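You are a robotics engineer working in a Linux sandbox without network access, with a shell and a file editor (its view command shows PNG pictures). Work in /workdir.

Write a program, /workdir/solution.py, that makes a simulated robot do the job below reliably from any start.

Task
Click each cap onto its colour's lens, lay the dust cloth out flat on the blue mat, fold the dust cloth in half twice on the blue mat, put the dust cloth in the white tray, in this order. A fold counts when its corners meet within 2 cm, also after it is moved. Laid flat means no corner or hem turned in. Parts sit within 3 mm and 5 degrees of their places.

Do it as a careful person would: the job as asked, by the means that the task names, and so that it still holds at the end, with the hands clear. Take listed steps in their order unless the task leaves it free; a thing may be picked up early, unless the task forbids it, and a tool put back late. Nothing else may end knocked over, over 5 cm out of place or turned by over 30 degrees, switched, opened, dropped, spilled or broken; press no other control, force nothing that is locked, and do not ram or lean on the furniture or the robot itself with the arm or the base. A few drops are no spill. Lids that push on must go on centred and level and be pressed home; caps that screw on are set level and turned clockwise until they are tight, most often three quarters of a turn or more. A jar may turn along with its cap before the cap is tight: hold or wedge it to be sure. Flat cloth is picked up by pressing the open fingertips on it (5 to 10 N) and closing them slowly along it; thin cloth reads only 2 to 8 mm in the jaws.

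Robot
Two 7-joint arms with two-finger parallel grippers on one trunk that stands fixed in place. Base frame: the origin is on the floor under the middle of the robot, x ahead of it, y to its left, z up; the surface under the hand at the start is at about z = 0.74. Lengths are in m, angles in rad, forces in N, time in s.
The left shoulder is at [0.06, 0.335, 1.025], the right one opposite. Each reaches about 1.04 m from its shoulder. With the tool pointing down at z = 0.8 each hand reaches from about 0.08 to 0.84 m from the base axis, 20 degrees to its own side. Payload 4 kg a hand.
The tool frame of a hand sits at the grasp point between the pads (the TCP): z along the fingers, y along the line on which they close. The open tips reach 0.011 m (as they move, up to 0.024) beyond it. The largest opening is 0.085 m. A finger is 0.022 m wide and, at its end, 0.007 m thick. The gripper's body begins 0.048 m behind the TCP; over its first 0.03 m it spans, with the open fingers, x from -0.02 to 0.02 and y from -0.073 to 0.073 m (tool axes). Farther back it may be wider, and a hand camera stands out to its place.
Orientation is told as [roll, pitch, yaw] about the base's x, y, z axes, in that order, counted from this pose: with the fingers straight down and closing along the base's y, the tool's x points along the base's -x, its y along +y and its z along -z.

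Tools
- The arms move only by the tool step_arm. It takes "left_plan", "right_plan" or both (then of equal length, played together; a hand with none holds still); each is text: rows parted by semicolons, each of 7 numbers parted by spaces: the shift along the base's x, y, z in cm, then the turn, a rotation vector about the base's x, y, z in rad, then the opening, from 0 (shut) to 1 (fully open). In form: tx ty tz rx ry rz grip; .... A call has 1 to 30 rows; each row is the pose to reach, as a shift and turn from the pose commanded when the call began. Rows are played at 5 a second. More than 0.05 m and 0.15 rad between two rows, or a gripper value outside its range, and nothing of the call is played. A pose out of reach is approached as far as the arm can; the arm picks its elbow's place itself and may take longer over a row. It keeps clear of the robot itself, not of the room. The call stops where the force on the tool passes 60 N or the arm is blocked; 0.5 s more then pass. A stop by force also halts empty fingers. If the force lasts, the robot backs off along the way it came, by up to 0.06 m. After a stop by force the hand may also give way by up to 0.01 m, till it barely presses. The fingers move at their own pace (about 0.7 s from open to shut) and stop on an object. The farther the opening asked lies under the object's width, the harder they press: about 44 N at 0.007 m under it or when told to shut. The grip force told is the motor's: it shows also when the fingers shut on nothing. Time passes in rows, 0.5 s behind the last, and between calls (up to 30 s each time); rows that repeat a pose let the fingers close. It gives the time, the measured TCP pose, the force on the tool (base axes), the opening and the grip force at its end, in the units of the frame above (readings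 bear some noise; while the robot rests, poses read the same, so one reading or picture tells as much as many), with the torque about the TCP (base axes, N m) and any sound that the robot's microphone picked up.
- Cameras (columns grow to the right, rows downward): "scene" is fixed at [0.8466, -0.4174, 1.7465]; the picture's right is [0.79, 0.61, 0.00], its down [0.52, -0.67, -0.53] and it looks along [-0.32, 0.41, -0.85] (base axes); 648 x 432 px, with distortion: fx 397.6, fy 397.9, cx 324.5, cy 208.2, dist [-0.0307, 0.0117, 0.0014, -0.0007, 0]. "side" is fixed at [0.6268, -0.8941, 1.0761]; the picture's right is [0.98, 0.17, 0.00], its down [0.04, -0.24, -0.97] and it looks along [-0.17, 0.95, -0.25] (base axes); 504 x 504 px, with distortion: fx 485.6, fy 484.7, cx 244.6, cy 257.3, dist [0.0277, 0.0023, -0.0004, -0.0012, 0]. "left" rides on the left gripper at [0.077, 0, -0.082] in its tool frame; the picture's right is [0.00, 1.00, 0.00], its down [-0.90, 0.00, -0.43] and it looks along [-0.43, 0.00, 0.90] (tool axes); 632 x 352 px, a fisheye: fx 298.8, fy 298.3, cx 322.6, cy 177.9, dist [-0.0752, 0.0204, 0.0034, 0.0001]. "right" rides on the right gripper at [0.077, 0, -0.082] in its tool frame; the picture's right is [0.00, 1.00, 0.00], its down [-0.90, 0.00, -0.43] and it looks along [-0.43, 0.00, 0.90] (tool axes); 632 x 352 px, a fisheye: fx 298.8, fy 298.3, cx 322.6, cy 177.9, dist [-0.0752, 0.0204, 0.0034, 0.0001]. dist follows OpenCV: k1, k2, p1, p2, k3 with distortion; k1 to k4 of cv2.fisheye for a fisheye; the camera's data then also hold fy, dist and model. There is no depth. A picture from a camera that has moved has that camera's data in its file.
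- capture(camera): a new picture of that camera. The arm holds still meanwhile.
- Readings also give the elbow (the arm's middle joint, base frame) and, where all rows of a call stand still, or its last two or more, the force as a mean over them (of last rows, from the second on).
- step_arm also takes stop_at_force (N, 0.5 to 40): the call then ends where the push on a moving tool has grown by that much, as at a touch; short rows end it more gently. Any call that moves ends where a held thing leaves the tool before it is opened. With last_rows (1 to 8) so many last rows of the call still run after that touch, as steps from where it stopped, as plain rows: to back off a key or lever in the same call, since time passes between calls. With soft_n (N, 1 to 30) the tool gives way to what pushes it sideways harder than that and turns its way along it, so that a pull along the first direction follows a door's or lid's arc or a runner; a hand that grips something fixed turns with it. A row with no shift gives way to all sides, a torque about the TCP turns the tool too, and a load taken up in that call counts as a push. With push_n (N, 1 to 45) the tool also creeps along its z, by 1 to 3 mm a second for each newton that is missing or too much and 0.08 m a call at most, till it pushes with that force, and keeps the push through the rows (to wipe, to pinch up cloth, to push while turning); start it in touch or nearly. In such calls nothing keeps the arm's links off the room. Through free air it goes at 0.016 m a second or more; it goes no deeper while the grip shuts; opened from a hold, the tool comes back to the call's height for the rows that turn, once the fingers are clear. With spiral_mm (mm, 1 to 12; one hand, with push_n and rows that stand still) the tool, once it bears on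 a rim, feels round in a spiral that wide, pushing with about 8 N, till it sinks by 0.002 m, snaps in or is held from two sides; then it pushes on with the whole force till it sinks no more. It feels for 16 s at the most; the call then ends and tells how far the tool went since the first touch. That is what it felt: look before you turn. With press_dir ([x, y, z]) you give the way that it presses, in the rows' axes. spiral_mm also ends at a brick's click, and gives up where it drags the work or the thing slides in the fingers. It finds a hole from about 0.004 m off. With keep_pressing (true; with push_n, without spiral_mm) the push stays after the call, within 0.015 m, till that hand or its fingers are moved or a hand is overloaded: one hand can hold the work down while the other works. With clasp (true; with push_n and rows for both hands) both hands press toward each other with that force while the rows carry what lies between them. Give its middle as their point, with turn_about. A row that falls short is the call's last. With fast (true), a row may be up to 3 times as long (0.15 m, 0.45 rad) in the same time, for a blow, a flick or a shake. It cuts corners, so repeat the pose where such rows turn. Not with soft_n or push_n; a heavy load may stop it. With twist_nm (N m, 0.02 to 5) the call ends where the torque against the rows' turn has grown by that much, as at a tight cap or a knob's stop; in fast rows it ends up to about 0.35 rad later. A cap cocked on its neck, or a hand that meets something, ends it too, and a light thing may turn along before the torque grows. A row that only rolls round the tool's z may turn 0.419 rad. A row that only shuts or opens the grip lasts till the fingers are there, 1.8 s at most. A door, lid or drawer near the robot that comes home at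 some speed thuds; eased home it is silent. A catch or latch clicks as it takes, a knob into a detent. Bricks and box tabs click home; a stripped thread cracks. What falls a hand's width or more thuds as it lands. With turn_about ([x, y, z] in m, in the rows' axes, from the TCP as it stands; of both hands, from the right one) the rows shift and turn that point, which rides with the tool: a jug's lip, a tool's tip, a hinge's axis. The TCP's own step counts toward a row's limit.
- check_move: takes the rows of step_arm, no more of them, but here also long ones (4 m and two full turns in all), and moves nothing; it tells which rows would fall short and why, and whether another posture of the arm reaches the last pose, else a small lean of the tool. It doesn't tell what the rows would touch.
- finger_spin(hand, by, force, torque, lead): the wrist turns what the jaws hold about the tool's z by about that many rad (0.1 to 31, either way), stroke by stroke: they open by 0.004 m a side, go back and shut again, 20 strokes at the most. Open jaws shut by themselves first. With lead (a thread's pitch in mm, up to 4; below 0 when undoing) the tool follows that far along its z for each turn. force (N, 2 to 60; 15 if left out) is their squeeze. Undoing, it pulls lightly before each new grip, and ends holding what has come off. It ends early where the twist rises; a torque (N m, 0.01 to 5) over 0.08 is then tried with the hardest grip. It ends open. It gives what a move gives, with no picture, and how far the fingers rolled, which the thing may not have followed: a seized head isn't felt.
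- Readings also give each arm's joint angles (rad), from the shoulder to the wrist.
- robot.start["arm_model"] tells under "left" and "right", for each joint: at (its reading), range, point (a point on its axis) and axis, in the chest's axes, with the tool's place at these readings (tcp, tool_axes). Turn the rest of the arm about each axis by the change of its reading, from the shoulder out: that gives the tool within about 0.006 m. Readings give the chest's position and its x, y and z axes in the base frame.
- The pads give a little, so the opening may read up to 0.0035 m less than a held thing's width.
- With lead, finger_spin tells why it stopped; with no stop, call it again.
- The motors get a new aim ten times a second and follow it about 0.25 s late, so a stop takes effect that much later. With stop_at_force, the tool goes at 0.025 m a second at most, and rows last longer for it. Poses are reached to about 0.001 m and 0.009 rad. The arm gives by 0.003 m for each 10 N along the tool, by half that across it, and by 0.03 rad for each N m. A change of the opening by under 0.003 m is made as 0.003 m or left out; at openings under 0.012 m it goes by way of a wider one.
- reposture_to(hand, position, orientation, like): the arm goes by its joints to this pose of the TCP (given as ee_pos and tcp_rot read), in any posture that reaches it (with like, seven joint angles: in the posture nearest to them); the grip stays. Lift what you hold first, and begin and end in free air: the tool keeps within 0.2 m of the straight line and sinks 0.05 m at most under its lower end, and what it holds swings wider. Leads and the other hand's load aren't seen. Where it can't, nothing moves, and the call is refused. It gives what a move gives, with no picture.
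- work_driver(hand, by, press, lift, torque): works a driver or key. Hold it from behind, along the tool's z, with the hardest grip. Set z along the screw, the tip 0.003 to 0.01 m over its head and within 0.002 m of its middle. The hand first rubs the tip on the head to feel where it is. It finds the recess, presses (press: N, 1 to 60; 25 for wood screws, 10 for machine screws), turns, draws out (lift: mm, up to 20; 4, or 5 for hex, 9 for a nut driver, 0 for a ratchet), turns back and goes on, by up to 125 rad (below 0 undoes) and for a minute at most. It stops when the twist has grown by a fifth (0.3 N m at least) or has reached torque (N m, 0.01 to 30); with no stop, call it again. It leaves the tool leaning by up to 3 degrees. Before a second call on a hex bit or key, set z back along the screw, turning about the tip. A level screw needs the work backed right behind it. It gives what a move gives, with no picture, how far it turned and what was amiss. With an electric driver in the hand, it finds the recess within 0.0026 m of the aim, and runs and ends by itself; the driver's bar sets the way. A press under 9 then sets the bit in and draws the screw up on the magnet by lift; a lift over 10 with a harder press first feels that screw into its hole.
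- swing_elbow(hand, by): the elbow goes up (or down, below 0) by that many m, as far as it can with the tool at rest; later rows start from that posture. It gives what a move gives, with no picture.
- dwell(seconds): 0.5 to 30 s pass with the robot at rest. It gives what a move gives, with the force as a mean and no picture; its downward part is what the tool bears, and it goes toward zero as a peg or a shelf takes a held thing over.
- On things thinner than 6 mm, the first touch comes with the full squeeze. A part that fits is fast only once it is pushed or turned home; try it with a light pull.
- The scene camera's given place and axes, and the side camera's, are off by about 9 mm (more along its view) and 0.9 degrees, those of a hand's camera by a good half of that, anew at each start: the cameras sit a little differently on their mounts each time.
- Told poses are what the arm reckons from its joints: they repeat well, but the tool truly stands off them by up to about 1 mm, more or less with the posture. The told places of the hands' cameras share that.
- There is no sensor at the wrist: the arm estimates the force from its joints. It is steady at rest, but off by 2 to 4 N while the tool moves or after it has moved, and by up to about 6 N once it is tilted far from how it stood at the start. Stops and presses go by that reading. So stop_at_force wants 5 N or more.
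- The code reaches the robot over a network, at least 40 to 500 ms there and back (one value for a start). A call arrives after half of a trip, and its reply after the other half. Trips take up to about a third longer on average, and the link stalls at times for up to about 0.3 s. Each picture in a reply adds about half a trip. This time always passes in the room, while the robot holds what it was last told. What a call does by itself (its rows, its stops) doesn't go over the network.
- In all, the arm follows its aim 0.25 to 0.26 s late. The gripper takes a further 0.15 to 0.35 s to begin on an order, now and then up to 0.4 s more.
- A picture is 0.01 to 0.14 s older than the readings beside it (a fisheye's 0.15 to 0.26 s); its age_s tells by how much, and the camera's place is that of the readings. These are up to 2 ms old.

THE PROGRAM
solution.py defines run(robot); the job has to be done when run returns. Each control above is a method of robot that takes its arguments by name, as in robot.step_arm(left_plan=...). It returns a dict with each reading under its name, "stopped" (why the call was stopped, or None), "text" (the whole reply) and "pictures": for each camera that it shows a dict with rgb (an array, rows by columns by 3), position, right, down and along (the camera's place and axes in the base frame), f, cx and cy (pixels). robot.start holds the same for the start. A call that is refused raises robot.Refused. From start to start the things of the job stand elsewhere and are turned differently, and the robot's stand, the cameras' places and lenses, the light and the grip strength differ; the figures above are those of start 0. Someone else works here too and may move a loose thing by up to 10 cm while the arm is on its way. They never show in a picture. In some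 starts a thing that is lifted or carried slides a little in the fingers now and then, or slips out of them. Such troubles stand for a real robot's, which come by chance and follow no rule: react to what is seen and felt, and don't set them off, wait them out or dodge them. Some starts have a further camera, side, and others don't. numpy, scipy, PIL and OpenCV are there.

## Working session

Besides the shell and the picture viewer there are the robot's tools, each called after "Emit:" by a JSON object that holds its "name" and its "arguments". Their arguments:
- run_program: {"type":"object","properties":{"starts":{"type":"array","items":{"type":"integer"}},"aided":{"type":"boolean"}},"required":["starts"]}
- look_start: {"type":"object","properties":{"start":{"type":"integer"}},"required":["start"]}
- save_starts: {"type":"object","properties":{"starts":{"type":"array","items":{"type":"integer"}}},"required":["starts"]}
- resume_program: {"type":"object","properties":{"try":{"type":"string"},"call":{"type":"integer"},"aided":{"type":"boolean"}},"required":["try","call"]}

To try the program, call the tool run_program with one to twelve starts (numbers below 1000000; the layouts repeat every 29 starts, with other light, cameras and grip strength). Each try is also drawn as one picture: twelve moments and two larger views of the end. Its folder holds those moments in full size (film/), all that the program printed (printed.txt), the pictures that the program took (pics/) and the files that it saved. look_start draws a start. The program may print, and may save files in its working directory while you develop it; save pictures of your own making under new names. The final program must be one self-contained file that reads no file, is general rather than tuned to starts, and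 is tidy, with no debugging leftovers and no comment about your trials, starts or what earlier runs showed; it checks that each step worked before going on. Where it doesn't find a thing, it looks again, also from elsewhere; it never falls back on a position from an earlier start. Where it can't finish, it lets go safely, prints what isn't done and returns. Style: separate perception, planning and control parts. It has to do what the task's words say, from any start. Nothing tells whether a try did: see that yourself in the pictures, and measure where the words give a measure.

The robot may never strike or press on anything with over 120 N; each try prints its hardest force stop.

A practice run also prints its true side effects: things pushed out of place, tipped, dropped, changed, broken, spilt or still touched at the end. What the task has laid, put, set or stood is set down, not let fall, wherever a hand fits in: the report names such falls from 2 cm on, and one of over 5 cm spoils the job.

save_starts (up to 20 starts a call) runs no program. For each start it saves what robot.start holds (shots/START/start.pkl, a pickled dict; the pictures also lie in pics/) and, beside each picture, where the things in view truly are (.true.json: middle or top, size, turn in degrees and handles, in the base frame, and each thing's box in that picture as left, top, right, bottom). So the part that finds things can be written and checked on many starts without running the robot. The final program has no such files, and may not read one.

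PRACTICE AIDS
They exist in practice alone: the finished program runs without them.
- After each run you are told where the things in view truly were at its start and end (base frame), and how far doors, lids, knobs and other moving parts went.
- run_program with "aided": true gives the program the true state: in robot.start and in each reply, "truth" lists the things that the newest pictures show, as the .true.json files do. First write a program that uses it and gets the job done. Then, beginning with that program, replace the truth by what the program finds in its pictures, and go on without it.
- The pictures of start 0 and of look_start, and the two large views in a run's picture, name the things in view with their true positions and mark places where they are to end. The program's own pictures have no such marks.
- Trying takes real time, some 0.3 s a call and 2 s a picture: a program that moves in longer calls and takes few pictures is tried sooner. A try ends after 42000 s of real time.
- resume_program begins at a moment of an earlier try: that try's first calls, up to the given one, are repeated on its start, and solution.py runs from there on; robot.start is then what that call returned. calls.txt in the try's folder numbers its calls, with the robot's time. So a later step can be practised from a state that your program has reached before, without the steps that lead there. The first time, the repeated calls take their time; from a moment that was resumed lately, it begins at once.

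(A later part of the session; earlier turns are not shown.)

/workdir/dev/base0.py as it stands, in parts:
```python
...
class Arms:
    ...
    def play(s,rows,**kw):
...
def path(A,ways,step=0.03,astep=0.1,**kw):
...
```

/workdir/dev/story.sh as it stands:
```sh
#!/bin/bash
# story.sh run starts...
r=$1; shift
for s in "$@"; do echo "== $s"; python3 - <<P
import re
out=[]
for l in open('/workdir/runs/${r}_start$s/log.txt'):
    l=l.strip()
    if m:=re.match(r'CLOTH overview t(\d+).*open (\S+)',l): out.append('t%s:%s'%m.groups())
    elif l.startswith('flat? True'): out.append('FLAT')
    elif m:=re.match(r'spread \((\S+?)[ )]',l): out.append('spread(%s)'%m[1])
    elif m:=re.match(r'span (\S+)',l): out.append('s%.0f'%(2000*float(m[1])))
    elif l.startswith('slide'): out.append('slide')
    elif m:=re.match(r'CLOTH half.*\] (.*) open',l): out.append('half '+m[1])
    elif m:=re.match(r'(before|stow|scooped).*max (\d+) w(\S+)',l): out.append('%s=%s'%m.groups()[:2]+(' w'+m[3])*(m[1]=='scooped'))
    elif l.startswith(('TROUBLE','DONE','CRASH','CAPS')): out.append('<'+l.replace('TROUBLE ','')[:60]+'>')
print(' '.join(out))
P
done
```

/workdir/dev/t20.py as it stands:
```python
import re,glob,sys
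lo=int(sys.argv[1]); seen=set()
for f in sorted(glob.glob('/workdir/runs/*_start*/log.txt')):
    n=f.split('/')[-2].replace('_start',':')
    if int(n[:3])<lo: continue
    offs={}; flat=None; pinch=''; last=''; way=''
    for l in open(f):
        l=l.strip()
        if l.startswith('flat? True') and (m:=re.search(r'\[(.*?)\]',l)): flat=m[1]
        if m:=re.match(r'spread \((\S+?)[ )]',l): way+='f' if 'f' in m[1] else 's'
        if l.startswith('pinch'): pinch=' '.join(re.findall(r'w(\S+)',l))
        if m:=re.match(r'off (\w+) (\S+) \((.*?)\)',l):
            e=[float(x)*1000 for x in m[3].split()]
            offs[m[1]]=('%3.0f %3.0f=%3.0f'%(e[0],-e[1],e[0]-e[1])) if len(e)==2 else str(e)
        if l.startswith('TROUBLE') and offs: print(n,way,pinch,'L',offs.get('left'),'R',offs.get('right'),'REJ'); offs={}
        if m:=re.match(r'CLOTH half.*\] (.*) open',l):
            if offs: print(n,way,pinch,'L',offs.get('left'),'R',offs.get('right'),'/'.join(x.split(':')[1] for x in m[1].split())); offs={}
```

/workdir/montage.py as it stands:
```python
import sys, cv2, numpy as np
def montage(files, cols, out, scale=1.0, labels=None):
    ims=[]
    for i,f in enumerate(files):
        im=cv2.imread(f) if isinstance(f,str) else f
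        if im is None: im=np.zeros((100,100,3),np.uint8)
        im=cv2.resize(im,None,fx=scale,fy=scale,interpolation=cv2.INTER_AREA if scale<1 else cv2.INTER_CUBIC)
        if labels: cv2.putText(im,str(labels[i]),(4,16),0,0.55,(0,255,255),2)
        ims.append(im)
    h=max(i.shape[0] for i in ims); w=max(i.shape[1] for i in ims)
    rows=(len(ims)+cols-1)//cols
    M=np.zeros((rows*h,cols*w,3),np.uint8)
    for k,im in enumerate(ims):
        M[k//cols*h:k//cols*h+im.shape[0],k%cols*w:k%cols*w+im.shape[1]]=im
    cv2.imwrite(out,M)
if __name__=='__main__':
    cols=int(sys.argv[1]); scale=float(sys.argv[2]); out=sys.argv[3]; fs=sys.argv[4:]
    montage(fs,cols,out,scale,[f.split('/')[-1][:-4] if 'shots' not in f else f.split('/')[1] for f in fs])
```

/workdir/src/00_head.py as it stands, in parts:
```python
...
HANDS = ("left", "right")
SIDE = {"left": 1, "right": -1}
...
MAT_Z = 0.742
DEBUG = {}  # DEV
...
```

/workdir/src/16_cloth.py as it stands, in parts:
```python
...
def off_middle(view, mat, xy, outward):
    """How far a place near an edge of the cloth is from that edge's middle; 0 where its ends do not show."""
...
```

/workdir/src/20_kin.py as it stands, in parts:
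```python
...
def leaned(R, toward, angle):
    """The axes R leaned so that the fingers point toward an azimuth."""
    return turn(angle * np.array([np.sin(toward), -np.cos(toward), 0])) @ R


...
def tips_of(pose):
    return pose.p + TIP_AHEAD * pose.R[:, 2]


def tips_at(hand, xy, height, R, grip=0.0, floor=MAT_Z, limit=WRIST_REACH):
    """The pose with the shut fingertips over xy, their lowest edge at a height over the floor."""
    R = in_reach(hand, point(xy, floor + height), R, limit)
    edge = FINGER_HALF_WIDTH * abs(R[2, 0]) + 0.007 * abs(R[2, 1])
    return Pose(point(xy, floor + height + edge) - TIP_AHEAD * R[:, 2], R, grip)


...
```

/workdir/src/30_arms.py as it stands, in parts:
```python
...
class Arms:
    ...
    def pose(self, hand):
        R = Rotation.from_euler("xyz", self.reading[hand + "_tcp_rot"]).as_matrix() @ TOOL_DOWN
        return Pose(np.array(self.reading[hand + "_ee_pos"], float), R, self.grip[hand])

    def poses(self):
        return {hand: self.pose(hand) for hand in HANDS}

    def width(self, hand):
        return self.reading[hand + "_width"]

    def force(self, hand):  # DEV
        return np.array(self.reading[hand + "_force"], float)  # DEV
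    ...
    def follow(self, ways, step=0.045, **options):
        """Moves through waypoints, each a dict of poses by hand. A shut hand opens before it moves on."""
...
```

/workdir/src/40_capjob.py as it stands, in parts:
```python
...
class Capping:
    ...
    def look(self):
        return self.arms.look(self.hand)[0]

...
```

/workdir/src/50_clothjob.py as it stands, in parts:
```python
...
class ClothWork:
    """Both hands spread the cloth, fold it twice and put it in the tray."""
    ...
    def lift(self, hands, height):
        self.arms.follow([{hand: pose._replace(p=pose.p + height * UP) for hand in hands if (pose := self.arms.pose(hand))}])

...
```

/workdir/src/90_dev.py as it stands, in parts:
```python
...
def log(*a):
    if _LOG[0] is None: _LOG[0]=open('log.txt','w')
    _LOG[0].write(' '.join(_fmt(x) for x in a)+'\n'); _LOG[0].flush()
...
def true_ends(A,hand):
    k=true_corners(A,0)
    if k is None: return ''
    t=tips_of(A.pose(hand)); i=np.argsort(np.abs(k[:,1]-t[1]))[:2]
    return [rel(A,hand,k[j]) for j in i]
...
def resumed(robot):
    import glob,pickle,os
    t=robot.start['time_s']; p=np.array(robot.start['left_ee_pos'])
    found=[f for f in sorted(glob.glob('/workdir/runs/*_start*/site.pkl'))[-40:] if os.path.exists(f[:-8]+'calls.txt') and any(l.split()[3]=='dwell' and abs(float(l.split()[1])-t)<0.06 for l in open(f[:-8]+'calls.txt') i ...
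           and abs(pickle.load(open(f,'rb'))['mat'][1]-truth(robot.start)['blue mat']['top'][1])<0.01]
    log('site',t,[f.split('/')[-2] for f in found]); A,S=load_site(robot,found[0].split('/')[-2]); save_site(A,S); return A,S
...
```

```bash
cd /workdir && python3 dev/t20.py 120 | grep -v "^17[78]" | head -150
```

```text
122:10 s 2.8 2.5 L 178 170=348 R 175 174=348 5/3
122:18 s 2.4 3.2 L 184 184=368 R 173 176=349 11/2
122:20 s 2.8 2.5 L 180 176=356 R 177 173=351 7/4
122:23 s 2.4 2.7 L 182 175=357 R 175 174=349 2/2
122:26 s 2.9 2.5 L 176 169=345 R 175 175=350 4/2
122:3 s 2.4 2.4 L 177 171=348 R 175 174=349 2/2
159:10 s 2.5 2.5 L 179 170=349 R 176 175=350 3/2
159:20 s 2.5 2.5 L 179 173=352 R 173 174=347 2/2
159:23 s 2.7 2.7 L 182 177=359 R 175 177=352 3/2
159:26 s 2.5 2.5 L 174 170=344 R 175 175=350 4/1
159:5 s 2.9 2.3 L 180 172=352 R 174 172=346 2/2
160:1 s 2.9 2.5 L 184 187=371 R 182 180=362 26/12
160:21 s 2.5 2.5 L 180 180=360 R 177 176=353 2/6
161:1 s 2.5 2.5 L 153 179=332 R None REJ
161:1 s 2.5 2.5 L 180 170=350 R 176 178=354 8/6
161:24 fs 2.4 2.9 L 175 173=348 R 176 179=355 7/11
162:104 s 2.5 2.9 L 178 183=361 R 173 171=344 4/2
162:111 s 2.5 2.9 L 180 174=354 R 174 174=348 2/2
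162:122 s 2.5 2.5 L 179 170=349 R 173 176=349 3/7
162:137 s 2.3 2.3 L 176 172=348 R 173 175=348 2/2
162:143 s 2.5 2.8 L 180 174=354 R 177 176=353 4/2
162:154 s 2.9 2.3 L 176 172=348 R 174 176=350 3/2
162:41 s 2.7 2.7 L 179 177=356 R 178 173=351 4/5
162:61 s 2.5 2.5 L 177 174=351 R 177 176=353 9/5
162:72 s 2.4 2.4 L 179 172=351 R 173 176=349 4/2
162:89 s 2.4 2.4 L 178 172=350 R 176 174=350 7/3
162:95 s 2.3 2.3 L 179 172=351 R 173 176=348 2/2
166:154 s 2.3 2.3 L 178 171=349 R 173 174=348 2/2
166:200 s 2.3 2.3 L 182 172=353 R 174 175=349 3/2
166:201 s 2.4 2.7 L 180 171=351 R 175 174=349 3/1
166:204 s 2.9 2.9 L 179 174=353 R 176 177=354 2/2
166:209 s 2.3 2.3 L 173 166=339 R 175 173=348 3/4
166:210 s 2.4 2.7 L 178 174=352 R 173 174=348 6/3
166:214 s 2.3 2.7 L 179 172=351 R 174 176=350 2/2
166:216 s 2.4 2.7 L 181 174=355 R 175 174=349 3/2
166:219 s 2.4 2.4 L 177 175=352 R 175 176=352 3/1
166:33 s 2.4 2.7 L 176 171=347 R 176 176=352 4/4
166:39 s 2.4 2.4 L 179 169=348 R 172 175=348 2/4
166:95 s 2.9 2.9 L 179 172=351 R 174 176=351 13/2
168:1002 s 2.9 2.9 L 178 173=351 R 179 175=354 6/5
168:1005 s 2.9 2.9 L 180 165=345 R None REJ
168:1005 s 2.4 2.4 L 182 173=355 R 173 176=350 4/2
168:1007 s 2.4 2.9 L 181 173=354 R 173 174=348 3/3
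168:1010 s 2.5 2.8 L 180 170=351 R 175 177=352 4/4
176:1010 f 2.5 2.5 L 173 181=354 R 177 174=351 14/11
```

```bash
cd /workdir && cat > dev/picat.py <<'E'
import sys,glob,json,os
# picat.py RUN_startN t1 t2 ... -> picture files nearest in time
d='/workdir/runs/'+sys.argv[1]
ts=[float(l.split()[1]) for l in open(d+'/calls.txt') if 'capture' in l]
fs=[f for f in sorted(glob.glob(d+'/pics/*.png')) if not os.path.basename(f).startswith('000')]
for a in sys.argv[2:]:
    hand={'l':'left','r':'right'}[a[-1]]; t=float(a[:-1])
    print(min(((abs(x-t),f) for x,f in zip(ts,fs) if hand in os.path.basename(f)))[1])
E
dev/story.sh 178 310 311 312 313 314; grep -h "off left" runs/178_start31[0-4]/log.txt | cut -c1-60
```

```text
== 310
t28:0.39 spread(2.47) s260 t87:0.99 slide t102:1.00 FLAT half 21:12 30:3 <forced halved> t158:0.52 t187:0.74 spread(2.05f) s265 t247:0.98 slide t266:1.00 FLAT half 21:58 30:30 <the first fold is askew> t324:0.53 t349:0.23 spread(3.15f) s267 <it has left the fingers> t508:0.32 t543:0.35 spread(3.75f) <a corner is not where it was> t609:0.36 t640:0.35 t675:0.46 t710:0.36 t741:0.32 spread(3.39f) s266 t805:0.29 spread(1.92f) s266 t864:0.29 spread(2.26) s267 t923:0.61 t954:0.36 t987:0.36 <it does not lie flat> t1028:0.34 spread(3.07f) s209 <the hands would meet> <DONE (folding the cloth putting the cloth in the tray)>
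== 311
t32:0.39 spread(2.59) s260 t91:0.99 slide t106:1.00 FLAT half 21:5 30:2 <forced halved> t156:0.53 t184:0.75 spread(1.96f) s265 t243:0.99 slide t259:1.00 slide t274:1.00 spread(2.04) <a corner is not where it was> t310:1.00 slide t325:1.00 FLAT half 21:13 30:11 t397:0.28 stow=17 before=17 scooped=19 w4.4 stow=16 <DONE ()>
== 312
t25:0.39 spread(2.54) s261 t86:1.00 slide t101:1.00 FLAT half 21:23 30:15 <the first fold is askew> t154:0.54 t177:0.72 spread(1.81f) s265 t253:0.97 slide t269:1.00 slide t285:1.00 FLAT half 21:16 30:11 t361:0.27 stow=20 before=20 scooped=22 w4.4 stow=21 <DONE ()>
== 313
t25:0.38 spread(2.49) s261 t83:0.98 slide t97:1.00 FLAT half 21:10 30:3 <forced halved> t150:0.53 t175:0.72 spread(1.84f) s266 t231:0.98 slide t247:1.00 FLAT half 21:33 30:26 <the first fold is askew> t300:0.54 t328:0.74 spread(2.19f) <a corner is not where it was> t378:0.73 spread(2.79f) s260 t436:0.95 slide t452:1.00 FLAT <the fingers missed the middle of an edge> t492:0.92 slide t506:1.00 FLAT half 21:20 30:9 t578:0.26 stow=11 before=11 scooped=14 w4.3 stow=13 <DONE ()>
== 314
t23:0.39 spread(2.52) s266 t78:1.00 slide t92:1.00 FLAT half 21:2 30:2 <forced halved> t143:0.53 t165:0.72 spread(1.84f) s265 t222:0.98 slide t236:1.00 FLAT half 21:16 30:6 t308:0.27 stow=16 before=16 scooped=13 w4.9 stow=15 <DONE ()>
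 off left 0.0026 (0.1807 -0.1754) t 119.5000 true ([-24 -173
 off left 0.0001 (0.1737 -0.1738) t 285.1000 true ([-27 172 
 off left 0.0038 (0.1786 -0.1710) t 120.8000 true ([-16.8 -1
 off left 0.0014 (0.1783 -0.1810) t 341.3000 true ([-16.1 17
 off left 0.0027 (0.1644 -0.1699) t 117.5000 true ([-17.0 -1
 off left 0.0012 (0.1807 -0.1783) t 302.1000 true ([-14.1 17
 off left 0.0032 (0.1799 -0.1735) t 112.7000 true ([-12.6 17
 off left 0.0017 (0.1761 -0.1795) t 264.7000 true ([-19.6 17
 off left 0.0031 (0.1800 -0.1861) t 467.9000 true ([-1.5 -17
 off left 0.0010 (0.1792 -0.1772) t 521.7000 true ([-16.1 17
 off left 0.0040 (0.1785 -0.1705) t 107.8000 true ([-16.3 17
 off left 0.0004 (0.1766 -0.1758) t 251.0000 true ([-12.7 -1
```

```bash
cd /workdir && python3 montage.py 3 0.75 v/m.png $(python3 dev/picat.py 178_start310 285l 285r 302r) $(python3 dev/picat.py 178_start313 264l 264r 281r) $(python3 dev/picat.py 178_start313 521l 521r 538r) $(python3 dev/picat.py 178_start312 302l 302r 319r) $(python3 dev/picat.py 178_start314 251l 251r 267r) $(python3 dev/picat.py 178_start315 123l 123r 140r)
```

```text
(no output)
```

View /workdir/v/m.png

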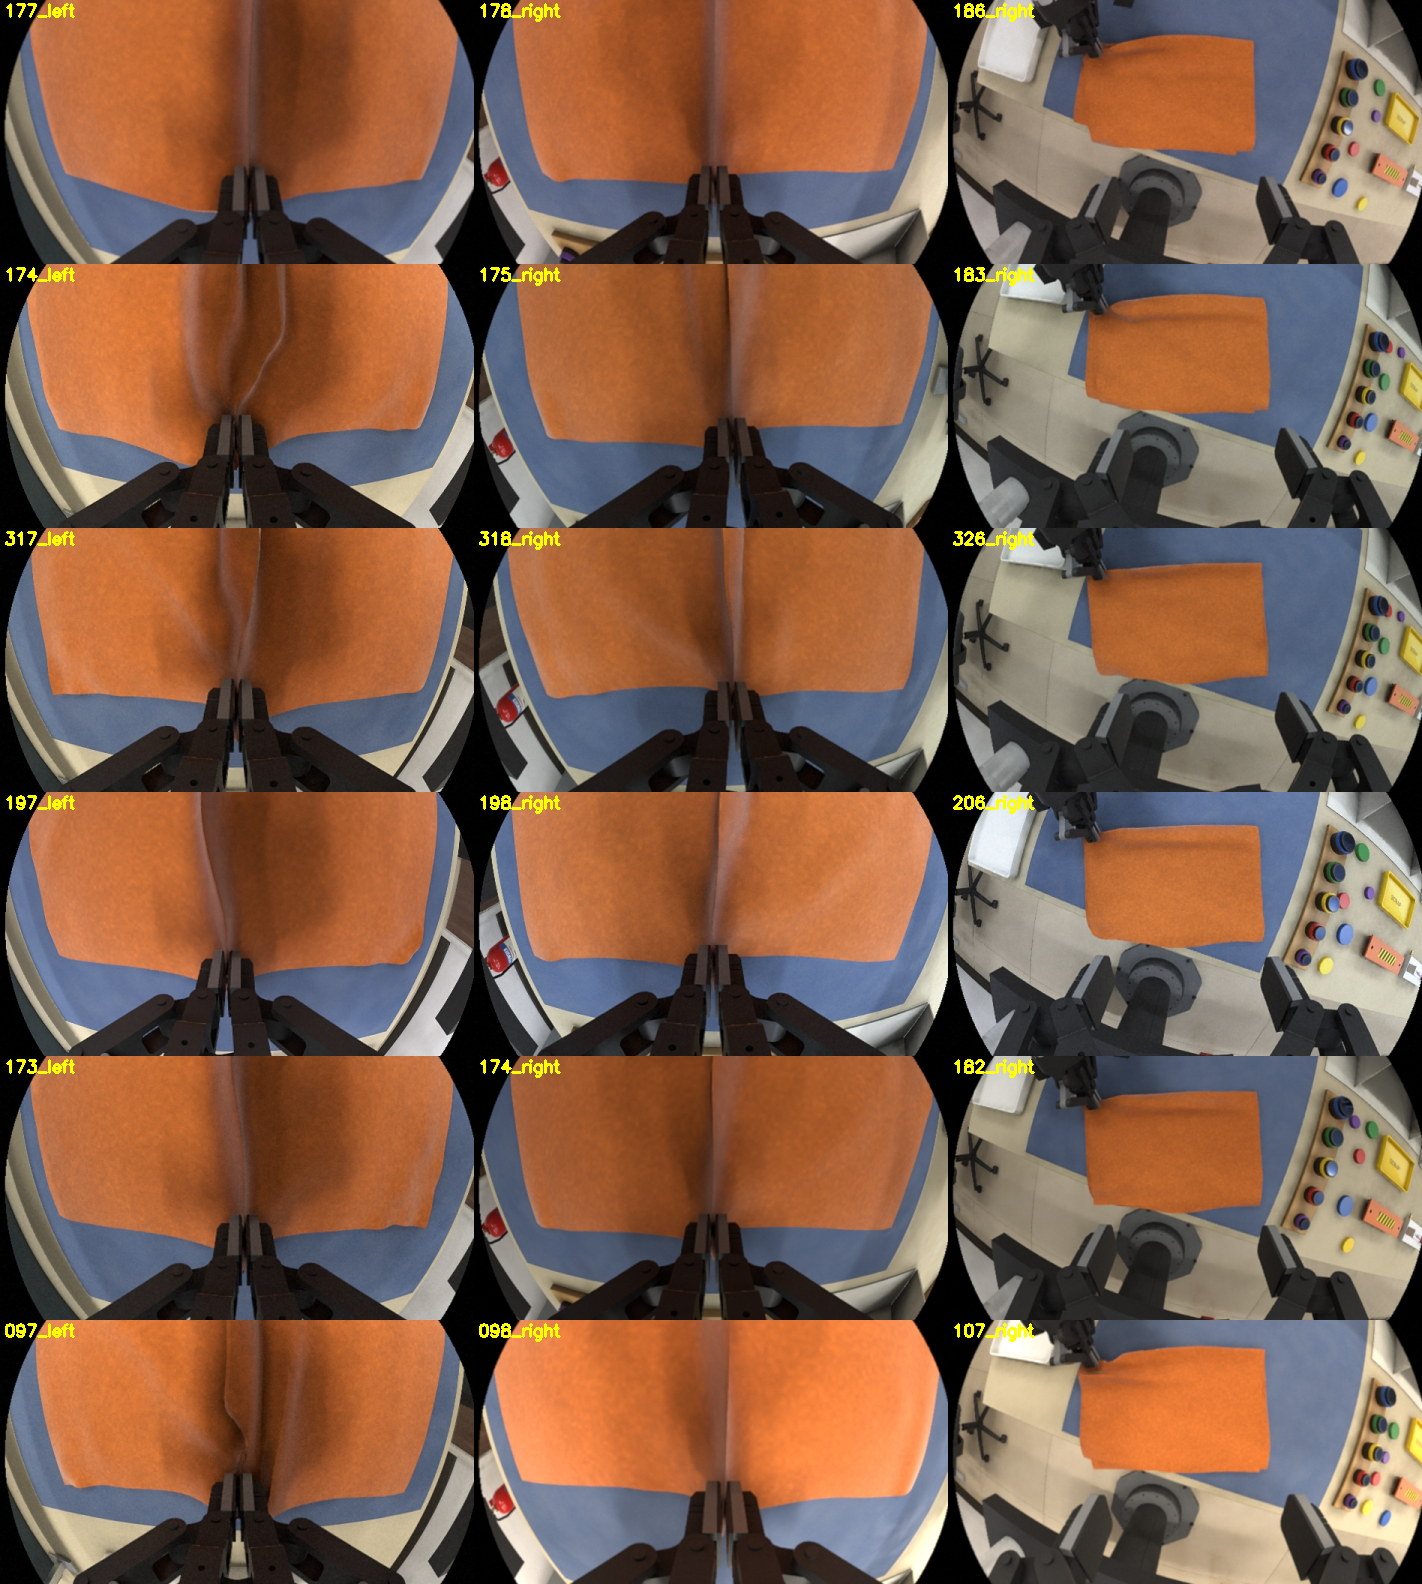

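```bash
cd /workdir && cat mk.sh; for p in "310 285.1" "313 264.7" "313 521.7" "312 302.1" "314 251.0" "315 123.8" "312 117.5" "311 341.3"; do set -- $p; echo $p $(awk -v t=$2 '$2>t-17 && $2<t+0.1 {printf "%s:%s:%s ", $1,$2,substr($4,1,4)}' runs/178_start$1/calls.txt); done
cat > exp/f1.py <<'E'
def run(robot):
    try:
        A,S=resumed(robot); W=ClothWork(A,S)
        for dz in (0,0.025,0.025,0.04,0.11):
            if dz: W.lift(HANDS,dz)
            V=A.look(*HANDS); out=[]
            for v,h in zip(V,HANDS):
                off_middle(v,S.mat,tips_of(A.pose(h))[:2],SIDE[h]*np.pi/2)
                out+=[h[0],np.array(DEBUG['ends']),*sorted(true_ends(A,h),key=lambda e:-e[1]),'w%.1f'%(1000*A.width(h))]
            log('z%.0f'%(1000*(tips_of(A.pose('left'))[2]-MAT_Z)),*out)
    except Exception as e:
        import traceback; log('CRASH',traceback.format_exc()[-600:])
E
./mk.sh exp/f1.py
```

```text
#!/bin/bash
# mk.sh exp.py : library + experiment -> solution.py
cd /workdir; cat src/[0-8]*.py src/90_dev.py $1 > solution.py; python3 -m py_compile solution.py
python3 dev/names.py solution.py | grep -v 'self in top\|self shoulder\|self barrel\|self band'
310 285.1 136:269.8:step 137:273.3:step 138:274.6:dwel 139:274.9:capt 140:275.4:capt 141:282.1:step 142:283.8:step 143:285.1:dwel
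313 264.7 135:247.8:capt 136:251.0:step 137:253.6:step 138:254.7:dwel 139:254.9:capt 140:255.1:capt 141:261.5:step 142:263.6:step 143:264.7:dwel
313 521.7 264:505.4:step 265:506.5:dwel 266:506.7:capt 267:506.9:capt 268:509.1:step 269:511.7:step 270:512.8:dwel 271:513.0:capt 272:513.2:capt 273:519.6:step 274:520.6:step 275:521.7:dwel
312 302.1 156:285.5:capt 157:287.8:step 158:291.1:step 159:292.3:dwel 160:292.5:capt 161:292.9:capt 162:299.3:step 163:300.8:step 164:302.1:dwel
314 251.0 132:235.0:step 133:236.2:dwel 134:236.2:capt 135:236.3:capt 136:239.2:step 137:241.7:step 138:242.7:dwel 139:242.8:capt 140:242.9:capt 141:249.1:step 142:249.9:step 143:251.0:dwel 144:251.0:capt
315 123.8 67:107.5:step 68:108.7:dwel 69:108.7:capt 70:108.9:capt 71:111.8:step 72:114.3:step 73:115.4:dwel 74:115.5:capt 75:115.6:capt 76:121.9:step 77:122.7:step 78:123.8:dwel
312 117.5 56:101.2:dwel 57:101.5:capt 58:101.9:capt 59:104.1:step 60:106.7:step 61:107.8:dwel 62:108.1:capt 63:108.4:capt 64:114.8:step 65:116.3:step 66:117.5:dwel
311 341.3 175:324.6:dwel 176:324.9:capt 177:325.0:capt 178:327.9:step 179:331.2:step 180:332.3:dwel 181:332.4:capt 182:332.5:capt 183:338.8:step 184:340.2:step 185:341.3:dwel 186:341.4:capt
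```

Emit:
{"name": "resume_program", "arguments": {"try": "178_start312", "call": 66, "aided": true}}

```text
start 312: the program ran to its end; ended at 131 s after 19 calls; force stops 0; side effects: lc cloth is still touched; picture: runs/179_start312/film.png
truly, at the start (base frame, m): purple lens cap middle [0.686, -0.349, 0.746], turned -92.0 degrees; red lens cap middle [0.636, -0.276, 0.746], turned 179.0 degrees; yellow lens cap middle [0.502, -0.295, 0.746], turned 2.0 degrees; green lens cap middle [0.758, -0.297, 0.746], turned -171.0 degrees; blue lens cap middle [0.577, -0.314, 0.746], turned 171.0 degrees; dust cloth middle [0.655, 0.071, 0.751], its own corners [[0.531, -0.133, 0.743], [0.678, -0.063, 0.743], [0.788, 0.265, 0.762], [0.653, 0.198, 0.743]], 39% lying open; blue mat top [0.675, 0.09, 0.742], turned -90.0 degrees; white tray top [0.582, 0.48, 0.744], turned -90.0 degrees; chamber cover middle [0.58, -0.47, 0.757], turned -90.0 degrees; white tray middle [0.582, 0.48, 0.755], turned -90.0 degrees; scrap tray middle [0.72, -0.47, 0.751], turned -90.0 degrees
truly, at the end (base frame, m): purple lens cap middle [0.686, -0.349, 0.746], turned -92.0 degrees; red lens cap middle [0.636, -0.276, 0.746], turned 179.0 degrees; yellow lens cap middle [0.502, -0.295, 0.746], turned 2.0 degrees; green lens cap middle [0.758, -0.297, 0.746], turned -171.0 degrees; blue lens cap middle [0.577, -0.314, 0.746], turned 171.0 degrees; dust cloth middle [0.651, 0.057, 0.879], its own corners [[0.653, -0.099, 0.784], [0.644, 0.196, 0.783], [0.644, 0.215, 0.798], [0.636, -0.078, 0.78]], 9% lying open; blue mat top [0.675, 0.09, 0.742], turned -90.0 degrees; white tray top [0.582, 0.48, 0.744], turned -90.0 degrees; white tray middle [0.582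, 0.48, 0.755], turned -90.0 degrees; microscope leaflet middle [0.901, -0.39, 0.873], turned 90.0 degrees
```

Emit:
{"name": "resume_program", "arguments": {"try": "178_start310", "call": 143, "aided": true}}

```text
start 310: the program ran to its end; ended at 301 s after 19 calls; force stops 0; side effects: lc cloth is still touched; picture: runs/180_start310/film.png
truly, at the start (base frame, m): purple lens cap middle [0.679, -0.394, 0.746], turned -60.0 degrees; red lens cap middle [0.584, -0.353, 0.746], turned -91.0 degrees; yellow lens cap middle [0.474, -0.479, 0.746], turned 30.0 degrees; green lens cap middle [0.746, -0.381, 0.746], turned 132.0 degrees; blue lens cap middle [0.493, -0.363, 0.746], turned -162.0 degrees; dust cloth middle [0.616, 0.021, 0.751], its own corners [[0.486, -0.178, 0.743], [0.635, -0.114, 0.743], [0.755, 0.211, 0.76], [0.618, 0.148, 0.743]], 39% lying open; blue mat top [0.675, 0.04, 0.742], turned -90.0 degrees; white tray top [0.613, 0.445, 0.744], turned -89.0 degrees; chamber cover middle [0.58, -0.52, 0.757], turned -90.0 degrees
truly, at the end (base frame, m): purple lens cap middle [0.679, -0.394, 0.746], turned -60.0 degrees; red lens cap middle [0.584, -0.353, 0.746], turned -91.0 degrees; yellow lens cap middle [0.474, -0.479, 0.746], turned 30.0 degrees; green lens cap middle [0.746, -0.381, 0.746], turned 132.0 degrees; blue lens cap middle [0.493, -0.363, 0.746], turned -162.0 degrees; dust cloth middle [0.7, 0.012, 0.881], its own corners [[0.691, -0.142, 0.782], [0.698, 0.151, 0.789], [0.704, 0.174, 0.826], [0.693, -0.118, 0.775]], 12% lying open; blue mat top [0.675, 0.04, 0.742], turned -90.0 degrees; white tray top [0.613, 0.445, 0.744], turned -89.0 degrees; white tray middle [0.613, 0.445, 0.755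], turned -89.0 degrees; microscope leaflet middle [0.901, -0.44, 0.873], turned 90.0 degrees
```

```bash
cd /workdir; cat runs/179_*/log.txt runs/180_*/log.txt
```

```text
site 117.5000 (178_start312)
z20 l [165 -170] [-30 161 18.1] [-17.4 -176 19.7] w2.4 r [174 -177] [-23 175 19.1] [-7.5 -177 18.1] w2.8
z45 l [157 -159] [-23 156 44] [-15.6 -165 45] w2.4 r [160 -163] [-22 162 44] [-11.4 -161 43] w2.8
z70 l [142 -140] [-23 141 68] [-16.7 -145 70] w2.4 r [142 -144] [-21 144 69] [-13.1 -142 68] w2.8
z110 l [100 -99] [-26 99 109] [-15.6 -103 110] w2.4 r [102 -103] [-20 103 109] [-12.0 -103 108] w2.8
z220 l [] [-31 9.4 164] [-12.4 8.3 179] w2.4 r [] [-22 0.8 178] [-2.3 -12.9 182] w2.8
site 285.1000 (178_start310)
z19 l [174 -174] [-28 172 17.5] [-22 -174 18.2] w2.9 r [178 -172] [-14.8 175 15.7] [-19.1 -172 16.4] w2.4
z44 l [163 -161] [-27 162 42] [-24 -162 43] w2.9 r [166 -161] [-13.3 165 41] [-18.2 -161 41] w2.4
z69 l [140 -142] [-26 139 67] [-27 -142 68] w2.9 r [151 -138] [-11.1 151 66] [-16.5 -138 67] w2.4
z109 l [101 -100] [-26 101 107] [-33 -100 108] w2.9 r [111 -100] [-8.1 111 107] [-15.4 -100 107] w2.4
z219 l [] [-23 -5.1 170] [-46 -9.9 135] w2.9 r [] [6.7 -0.2 184] [-17.4 -3.8 177] w2.4
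```

```bash
cd /workdir && ls runs/180_start310/pics runs/180_start310/film; python3 montage.py 2 1 v/m.png $(ls runs/180_start310/pics/*left.png | tail -4) $(ls runs/179_start312/pics/*left.png | tail -2)
```

```text
runs/180_start310/film:
00_0s.png
01_18s.png
02_38s.png
03_60s.png
04_85s.png
05_103s.png
06_125s.png
07_148s.png
08_176s.png
09_222s.png
10_266s.png
11_301s.png

runs/180_start310/pics:
179_left.json
179_left.png
180_right.json
180_right.png
183_left.json
183_left.png
184_right.json
184_right.png
187_left.json
187_left.png
188_right.json
188_right.png
191_left.json
191_left.png
192_right.json
192_right.png
196_left.json
196_left.png
197_right.json
197_right.png
```

View /workdir/v/m.png

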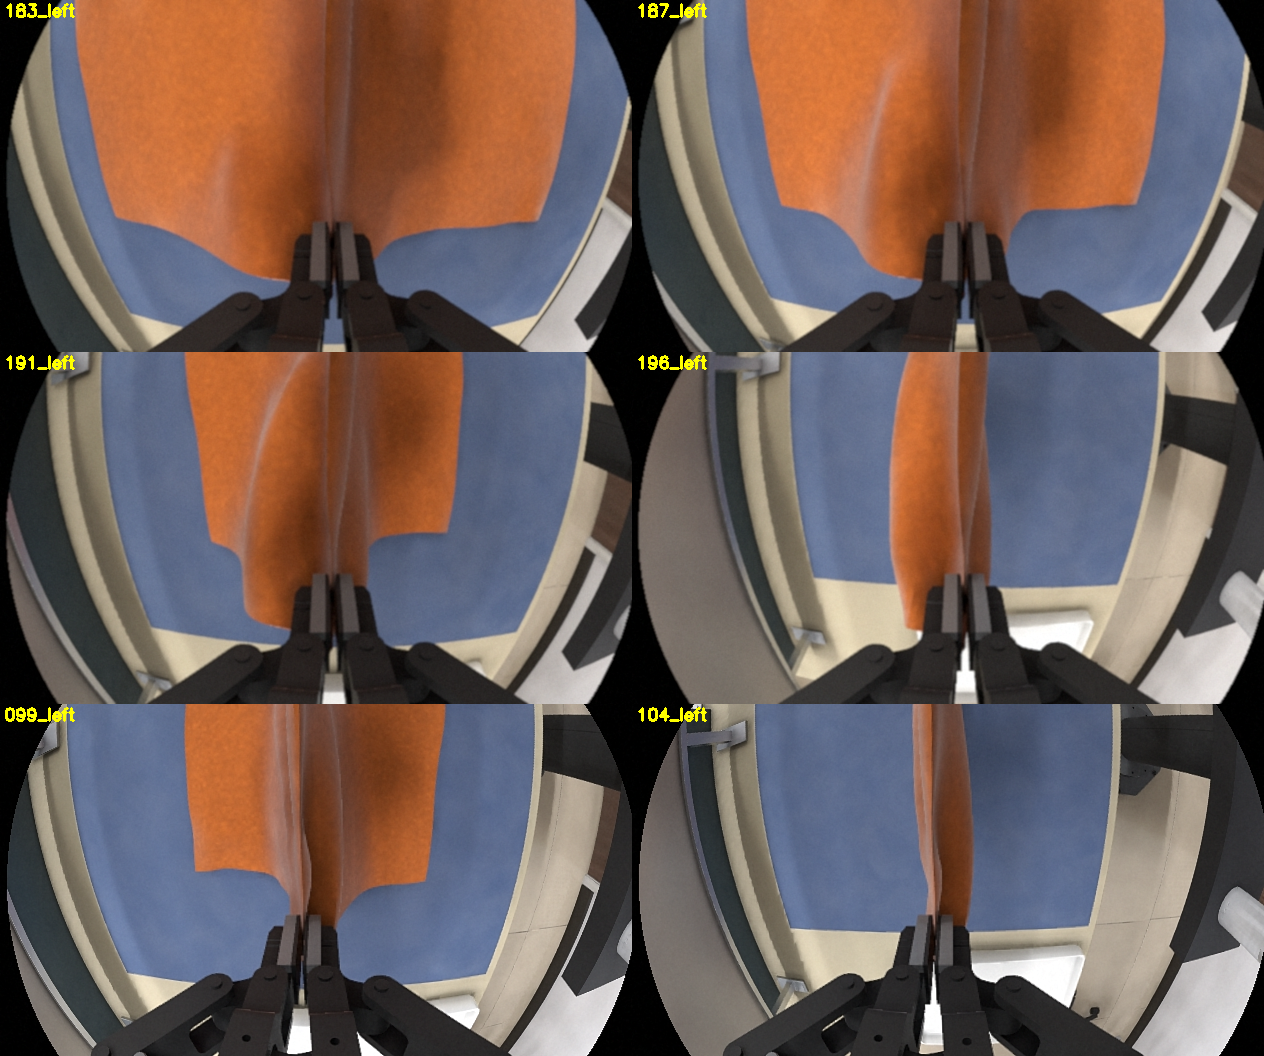

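View /workdir/runs/180_start310/film.png

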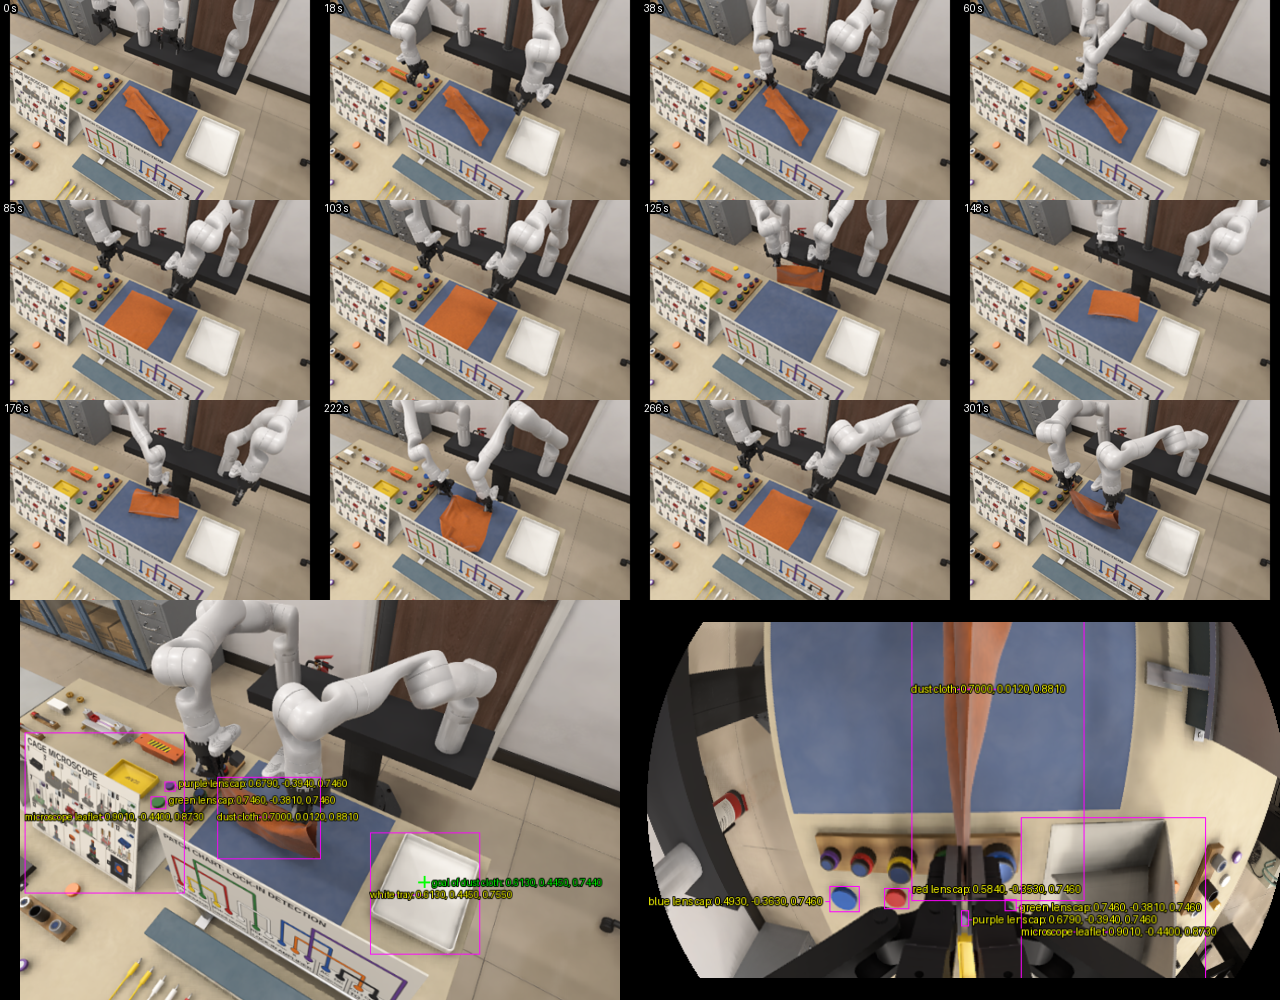

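```bash
cd /workdir && cat > exp/f2.py <<'E'
def ends(A,tag):
    A.look('left'); out=[]
    for h in HANDS: out+=[h[0],*sorted(true_ends(A,h),key=lambda e:e[2]),'w%.1f'%(1000*A.width(h)),A.force(h)/1000]
    log(tag,*out)
def moved(A,d,roll=0): return {h:p._replace(p=p.p+np.array(d)*[1,SIDE[h],1]) for h,p in A.poses().items()}
def run(robot):
    try:
        A,S=resumed(robot); W=ClothWork(A,S)
        W.lift(HANDS,0.21); A.follow([moved(A,[-0.1,0,0])]); ends(A,'hang')
        for k in range(3):
            A.follow([moved(A,[0,0.002,0])]); ends(A,'stretch')
        A.follow([moved(A,[0,-0.006,0])]); ends(A,'relaxed')
        a,b=moved(A,[0,0,0.1]),A.poses()
        A.play({h:[a[h],b[h],a[h],b[h],b[h]] for h in HANDS},fast=True); A.look('left'); ends(A,'flick')
        A.follow([moved(A,[0,-0.03,0]),b]); ends(A,'slack and back')
        A.follow([{h:tips_at(h,tips_of(p)[:2],tips_of(p)[2]-MAT_Z,leaned(p.R,0,l)) for h,p in b.items()} for l in (0.5,-0.5,0)]); ends(A,'rock')
    except Exception as e:
        import traceback; log('CRASH',traceback.format_exc()[-600:])
E
./mk.sh exp/f2.py; grep -n "def tips_at" -A14 src/*.py; grep -n "def leaned" -A5 src/*.py;  grep -n "def tool" -A5 src/*.py; grep -n "def tip_ahead" -A4 src/*.py
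```

```text
src/20_kin.py:57:def tips_at(hand, xy, height, R, grip=0.0, floor=MAT_Z, limit=WRIST_REACH):
src/20_kin.py-58-    """The pose with the shut fingertips over xy, their lowest edge at a height over the floor."""
src/20_kin.py-59-    R = in_reach(hand, point(xy, floor + height), R, limit)
src/20_kin.py-60-    edge = FINGER_HALF_WIDTH * abs(R[2, 0]) + 0.007 * abs(R[2, 1])
src/20_kin.py-61-    return Pose(point(xy, floor + height + edge) - TIP_AHEAD * R[:, 2], R, grip)
src/20_kin.py-62-
src/20_kin.py-63-
src/20_kin.py-64-def reachable(hand, pose):
src/20_kin.py-65-    """A pose, leaned about the fingertips where the arm could not take it otherwise."""
src/20_kin.py-66-    R = in_reach(hand, tips_of(pose), pose.R, WRIST_FARTHEST)
src/20_kin.py-67-    return Pose(tips_of(pose) - TIP_AHEAD * R[:, 2], R, pose.grip)
src/20_kin.py-68-
src/20_kin.py-69-
src/20_kin.py-70-def balls(pose):
src/20_kin.py-71-    return pose.p + HAND_BALLS[:, :3] @ pose.R.T
src/20_kin.py:29:def leaned(R, toward, angle):
src/20_kin.py-30-    """The axes R leaned so that the fingers point toward an azimuth."""
src/20_kin.py-31-    return turn(angle * np.array([np.sin(toward), -np.cos(toward), 0])) @ R
src/20_kin.py-32-
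src/20_kin.py-33-
src/20_kin.py-34-def wrist_distance(hand, tcp, R):
src/20_kin.py:24:def tool(yaw, tilt=0.0):
src/20_kin.py-25-    """Tool axes at a yaw; a positive tilt points the fingers away from the camera's side."""
src/20_kin.py-26-    return turn(yaw * UP) @ turn([0, -tilt, 0]) @ TOOL_DOWN
src/20_kin.py-27-
src/20_kin.py-28-
src/20_kin.py-29-def leaned(R, toward, angle):
src/20_kin.py:48:def tip_ahead(grip):
src/20_kin.py-49-    """How far the fingertips reach beyond the TCP at an opening."""
src/20_kin.py-50-    return TIP_AHEAD - 0.013 * grip ** 2
src/20_kin.py-51-
src/20_kin.py-52-
```

Emit:
{"name": "resume_program", "arguments": {"try": "178_start312", "call": 66, "aided": true}}

```text
start 312: the program ran to its end; ended at 139 s after 21 calls; force stops 0; side effects: lc cloth is still touched; picture: runs/181_start312/film.png
truly, at the start (base frame, m): purple lens cap middle [0.686, -0.349, 0.746], turned -92.0 degrees; red lens cap middle [0.636, -0.276, 0.746], turned 179.0 degrees; yellow lens cap middle [0.502, -0.295, 0.746], turned 2.0 degrees; green lens cap middle [0.758, -0.297, 0.746], turned -171.0 degrees; blue lens cap middle [0.577, -0.314, 0.746], turned 171.0 degrees; dust cloth middle [0.655, 0.071, 0.751], its own corners [[0.531, -0.133, 0.743], [0.678, -0.063, 0.743], [0.788, 0.265, 0.762], [0.653, 0.198, 0.743]], 39% lying open; blue mat top [0.675, 0.09, 0.742], turned -90.0 degrees; white tray top [0.582, 0.48, 0.744], turned -90.0 degrees; chamber cover middle [0.58, -0.47, 0.757], turned -90.0 degrees; white tray middle [0.582, 0.48, 0.755], turned -90.0 degrees; scrap tray middle [0.72, -0.47, 0.751], turned -90.0 degrees
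truly, at the end (base frame, m): purple lens cap middle [0.686, -0.349, 0.746], turned -92.0 degrees; red lens cap middle [0.636, -0.276, 0.746], turned 179.0 degrees; yellow lens cap middle [0.502, -0.295, 0.746], turned 2.0 degrees; green lens cap middle [0.758, -0.297, 0.746], turned -171.0 degrees; blue lens cap middle [0.577, -0.314, 0.746], turned 171.0 degrees; dust cloth middle [0.55, 0.057, 0.889], its own corners [[0.555, -0.099, 0.794], [0.544, 0.196, 0.793], [0.544, 0.215, 0.808], [0.536, -0.078, 0.79]], 9% lying open; blue mat top [0.675, 0.09, 0.742], turned -90.0 degrees; white tray top [0.582, 0.48, 0.744], turned -90.0 degrees; white tray middle [0.582, 0.48, 0.755], turned -90.0 degrees
```

Emit:
{"name": "resume_program", "arguments": {"try": "178_start310", "call": 143, "aided": true}}

```text
start 310: the program ran to its end; ended at 309 s after 21 calls; force stops 0; side effects: lc cloth is still touched; picture: runs/182_start310/film.png
truly, at the start (base frame, m): purple lens cap middle [0.679, -0.394, 0.746], turned -60.0 degrees; red lens cap middle [0.584, -0.353, 0.746], turned -91.0 degrees; yellow lens cap middle [0.474, -0.479, 0.746], turned 30.0 degrees; green lens cap middle [0.746, -0.381, 0.746], turned 132.0 degrees; blue lens cap middle [0.493, -0.363, 0.746], turned -162.0 degrees; dust cloth middle [0.616, 0.021, 0.751], its own corners [[0.486, -0.178, 0.743], [0.635, -0.114, 0.743], [0.755, 0.211, 0.76], [0.618, 0.148, 0.743]], 39% lying open; blue mat top [0.675, 0.04, 0.742], turned -90.0 degrees; white tray top [0.613, 0.445, 0.744], turned -89.0 degrees; chamber cover middle [0.58, -0.52, 0.757], turned -90.0 degrees
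truly, at the end (base frame, m): purple lens cap middle [0.679, -0.394, 0.746], turned -60.0 degrees; red lens cap middle [0.584, -0.353, 0.746], turned -91.0 degrees; yellow lens cap middle [0.474, -0.479, 0.746], turned 30.0 degrees; green lens cap middle [0.746, -0.381, 0.746], turned 132.0 degrees; blue lens cap middle [0.493, -0.363, 0.746], turned -162.0 degrees; dust cloth middle [0.599, 0.012, 0.891], its own corners [[0.59, -0.143, 0.792], [0.595, 0.15, 0.799], [0.627, 0.174, 0.833], [0.596, -0.118, 0.786]], 12% lying open; blue mat top [0.675, 0.04, 0.742], turned -90.0 degrees; white tray top [0.613, 0.445, 0.744], turned -89.0 degrees; white tray middle [0.613, 0.445, 0.755], turned -89.0 degrees
```

```bash
cd /workdir; cat runs/181_*/log.txt runs/182_*/log.txt
```

```text
site 117.5000 (178_start312 179_start312)
hang l [-31 4.2 164] [-12.3 5.1 180] w2.4 [0.5 -1.4 0.2] r [-22 4.2 178] [-1.0 -12.5 183] w2.8 [1.5 1.9 -1.3]
stretch l [-30 10.6 163] [-11.1 8.5 179] w2.4 [-0.2 -3.6 0.4] r [-21 -0.7 178] [-1.3 -17.4 182] w2.8 [0.3 4.3 -1.0]
stretch l [-30 10.6 163] [-11.0 6.5 179] w2.4 [-0.7 -4.5 0.3] r [-21 2.4 178] [-1.0 -16.3 183] w2.8 [-0.2 5.6 -1.5]
stretch l [-28 11.9 163] [-9.6 6.8 180] w2.4 [0.5 -6.3 1.0] r [-22 2.8 177] [-0.7 -15.9 182] w2.8 [0.9 7.4 -0.8]
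relaxed l [-31 8.4 164] [-12.1 7.3 180] w2.4 [0.8 -1.2 -0.7] r [-23 2.3 178] [-1.8 -16.4 182] w2.8 [-1.8 0.5 -0.7]
flick l [-32 8.0 165] [-12.7 7.9 180] w2.4 [0.9 -1.0 0.5] r [-23 2.7 178] [-1.7 -16.0 182] w2.8 [-0.9 1.3 0.7]
CRASH Traceback (most recent call last):
  File "solution.py", line 2183, in run
    A.follow([moved(A,[0,-0.03,0]),b]); ends(A,'slack and back')
    ~~~~~~~~^^^^^^^^^^^^^^^^^^^^^^^^^^
  File "solution.py", line 1392, in follow
    self.play(rows, **options)
    ~~~~~~~~~^^^^^^^^^^^^^^^^^
  File "solution.py", line 1365, in play
    raise Trouble("the hands would meet")
<run_path>.Trouble: the hands would meet

site 285.1000 (178_start310 180_start310)
hang l [-46 -7.9 136] [-23 -5.0 171] w2.9 [-1.8 -2.7 0.2] r [-17.0 -2.7 177] [7.0 -2.1 184] w2.4 [-0.8 2.1 -1.6]
stretch l [-46 -9.6 137] [-23 3.3 171] w2.9 [-2.9 -3.9 -0.3] r [-16.5 -3.3 176] [6.6 -0.6 183] w2.4 [1.8 5.0 -1.5]
stretch l [-45 -29 138] [-23 4.7 171] w2.9 [-2.9 -4.7 -0.1] r [-16.7 -3.4 176] [7.4 2.3 183] w2.4 [1.2 5.7 -1.1]
stretch l [-45 -27 139] [-22 4.8 171] w2.9 [-3.3 -7.6 -0.3] r [-16.3 -3.3 176] [7.6 2.5 183] w2.4 [0.9 7.0 -2.0]
relaxed l [-46 -30 138] [-23 2.4 171] w2.9 [-0.7 -1.1 0.1] r [-17.9 -4.7 177] [7.2 0.9 184] w2.4 [-1.1 0.7 -2.0]
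flick l [-45 -31 138] [-22 1.5 172] w2.9 [-0.8 -2.9 0.5] r [-17.9 -4.1 177] [7.2 1.5 184] w2.4 [-1.0 0.9 -1.2]
CRASH Traceback (most recent call last):
  File "solution.py", line 2183, in run
    A.follow([moved(A,[0,-0.03,0]),b]); ends(A,'slack and back')
    ~~~~~~~~^^^^^^^^^^^^^^^^^^^^^^^^^^
  File "solution.py", line 1392, in follow
    self.play(rows, **options)
    ~~~~~~~~~^^^^^^^^^^^^^^^^^
  File "solution.py", line 1365, in play
    raise Trouble("the hands would meet")
<run_path>.Trouble: the hands would meet
```

```bash
cd /workdir && cat > dev/t21.py <<'E'
import sys,subprocess,cv2,numpy as np
items=[('178_start312',108.1,117.7),('178_start315',115.5,123.8),('178_start310',274.9,285.3),('178_start313',254.9,264.9),('178_start314',242.8,251),('178_start311',111.5,120.9),('178_start314',99.5,107.8),('178_start310',110,119.6)]
rows=[]
for n,a,b in items:
    fs=subprocess.check_output(['python3','dev/picat.py',n,f'{a}l',f'{b}l',f'{a}r',f'{b}r']).decode().split()
    r=[]
    for f in fs:
        im=cv2.imread(f)[130:300,200:430]
        im=cv2.resize(im,None,fx=1.5,fy=1.2,interpolation=cv2.INTER_CUBIC)
        cv2.putText(im,n[-3:]+' '+f.split('/')[-1],(2,14),0,0.5,(0,255,255),1); r.append(im)
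    rows.append(np.hstack(r))
cv2.imwrite('v/m.png',np.vstack(rows))
E
python3 dev/t21.py
```

```text
(no output)
```

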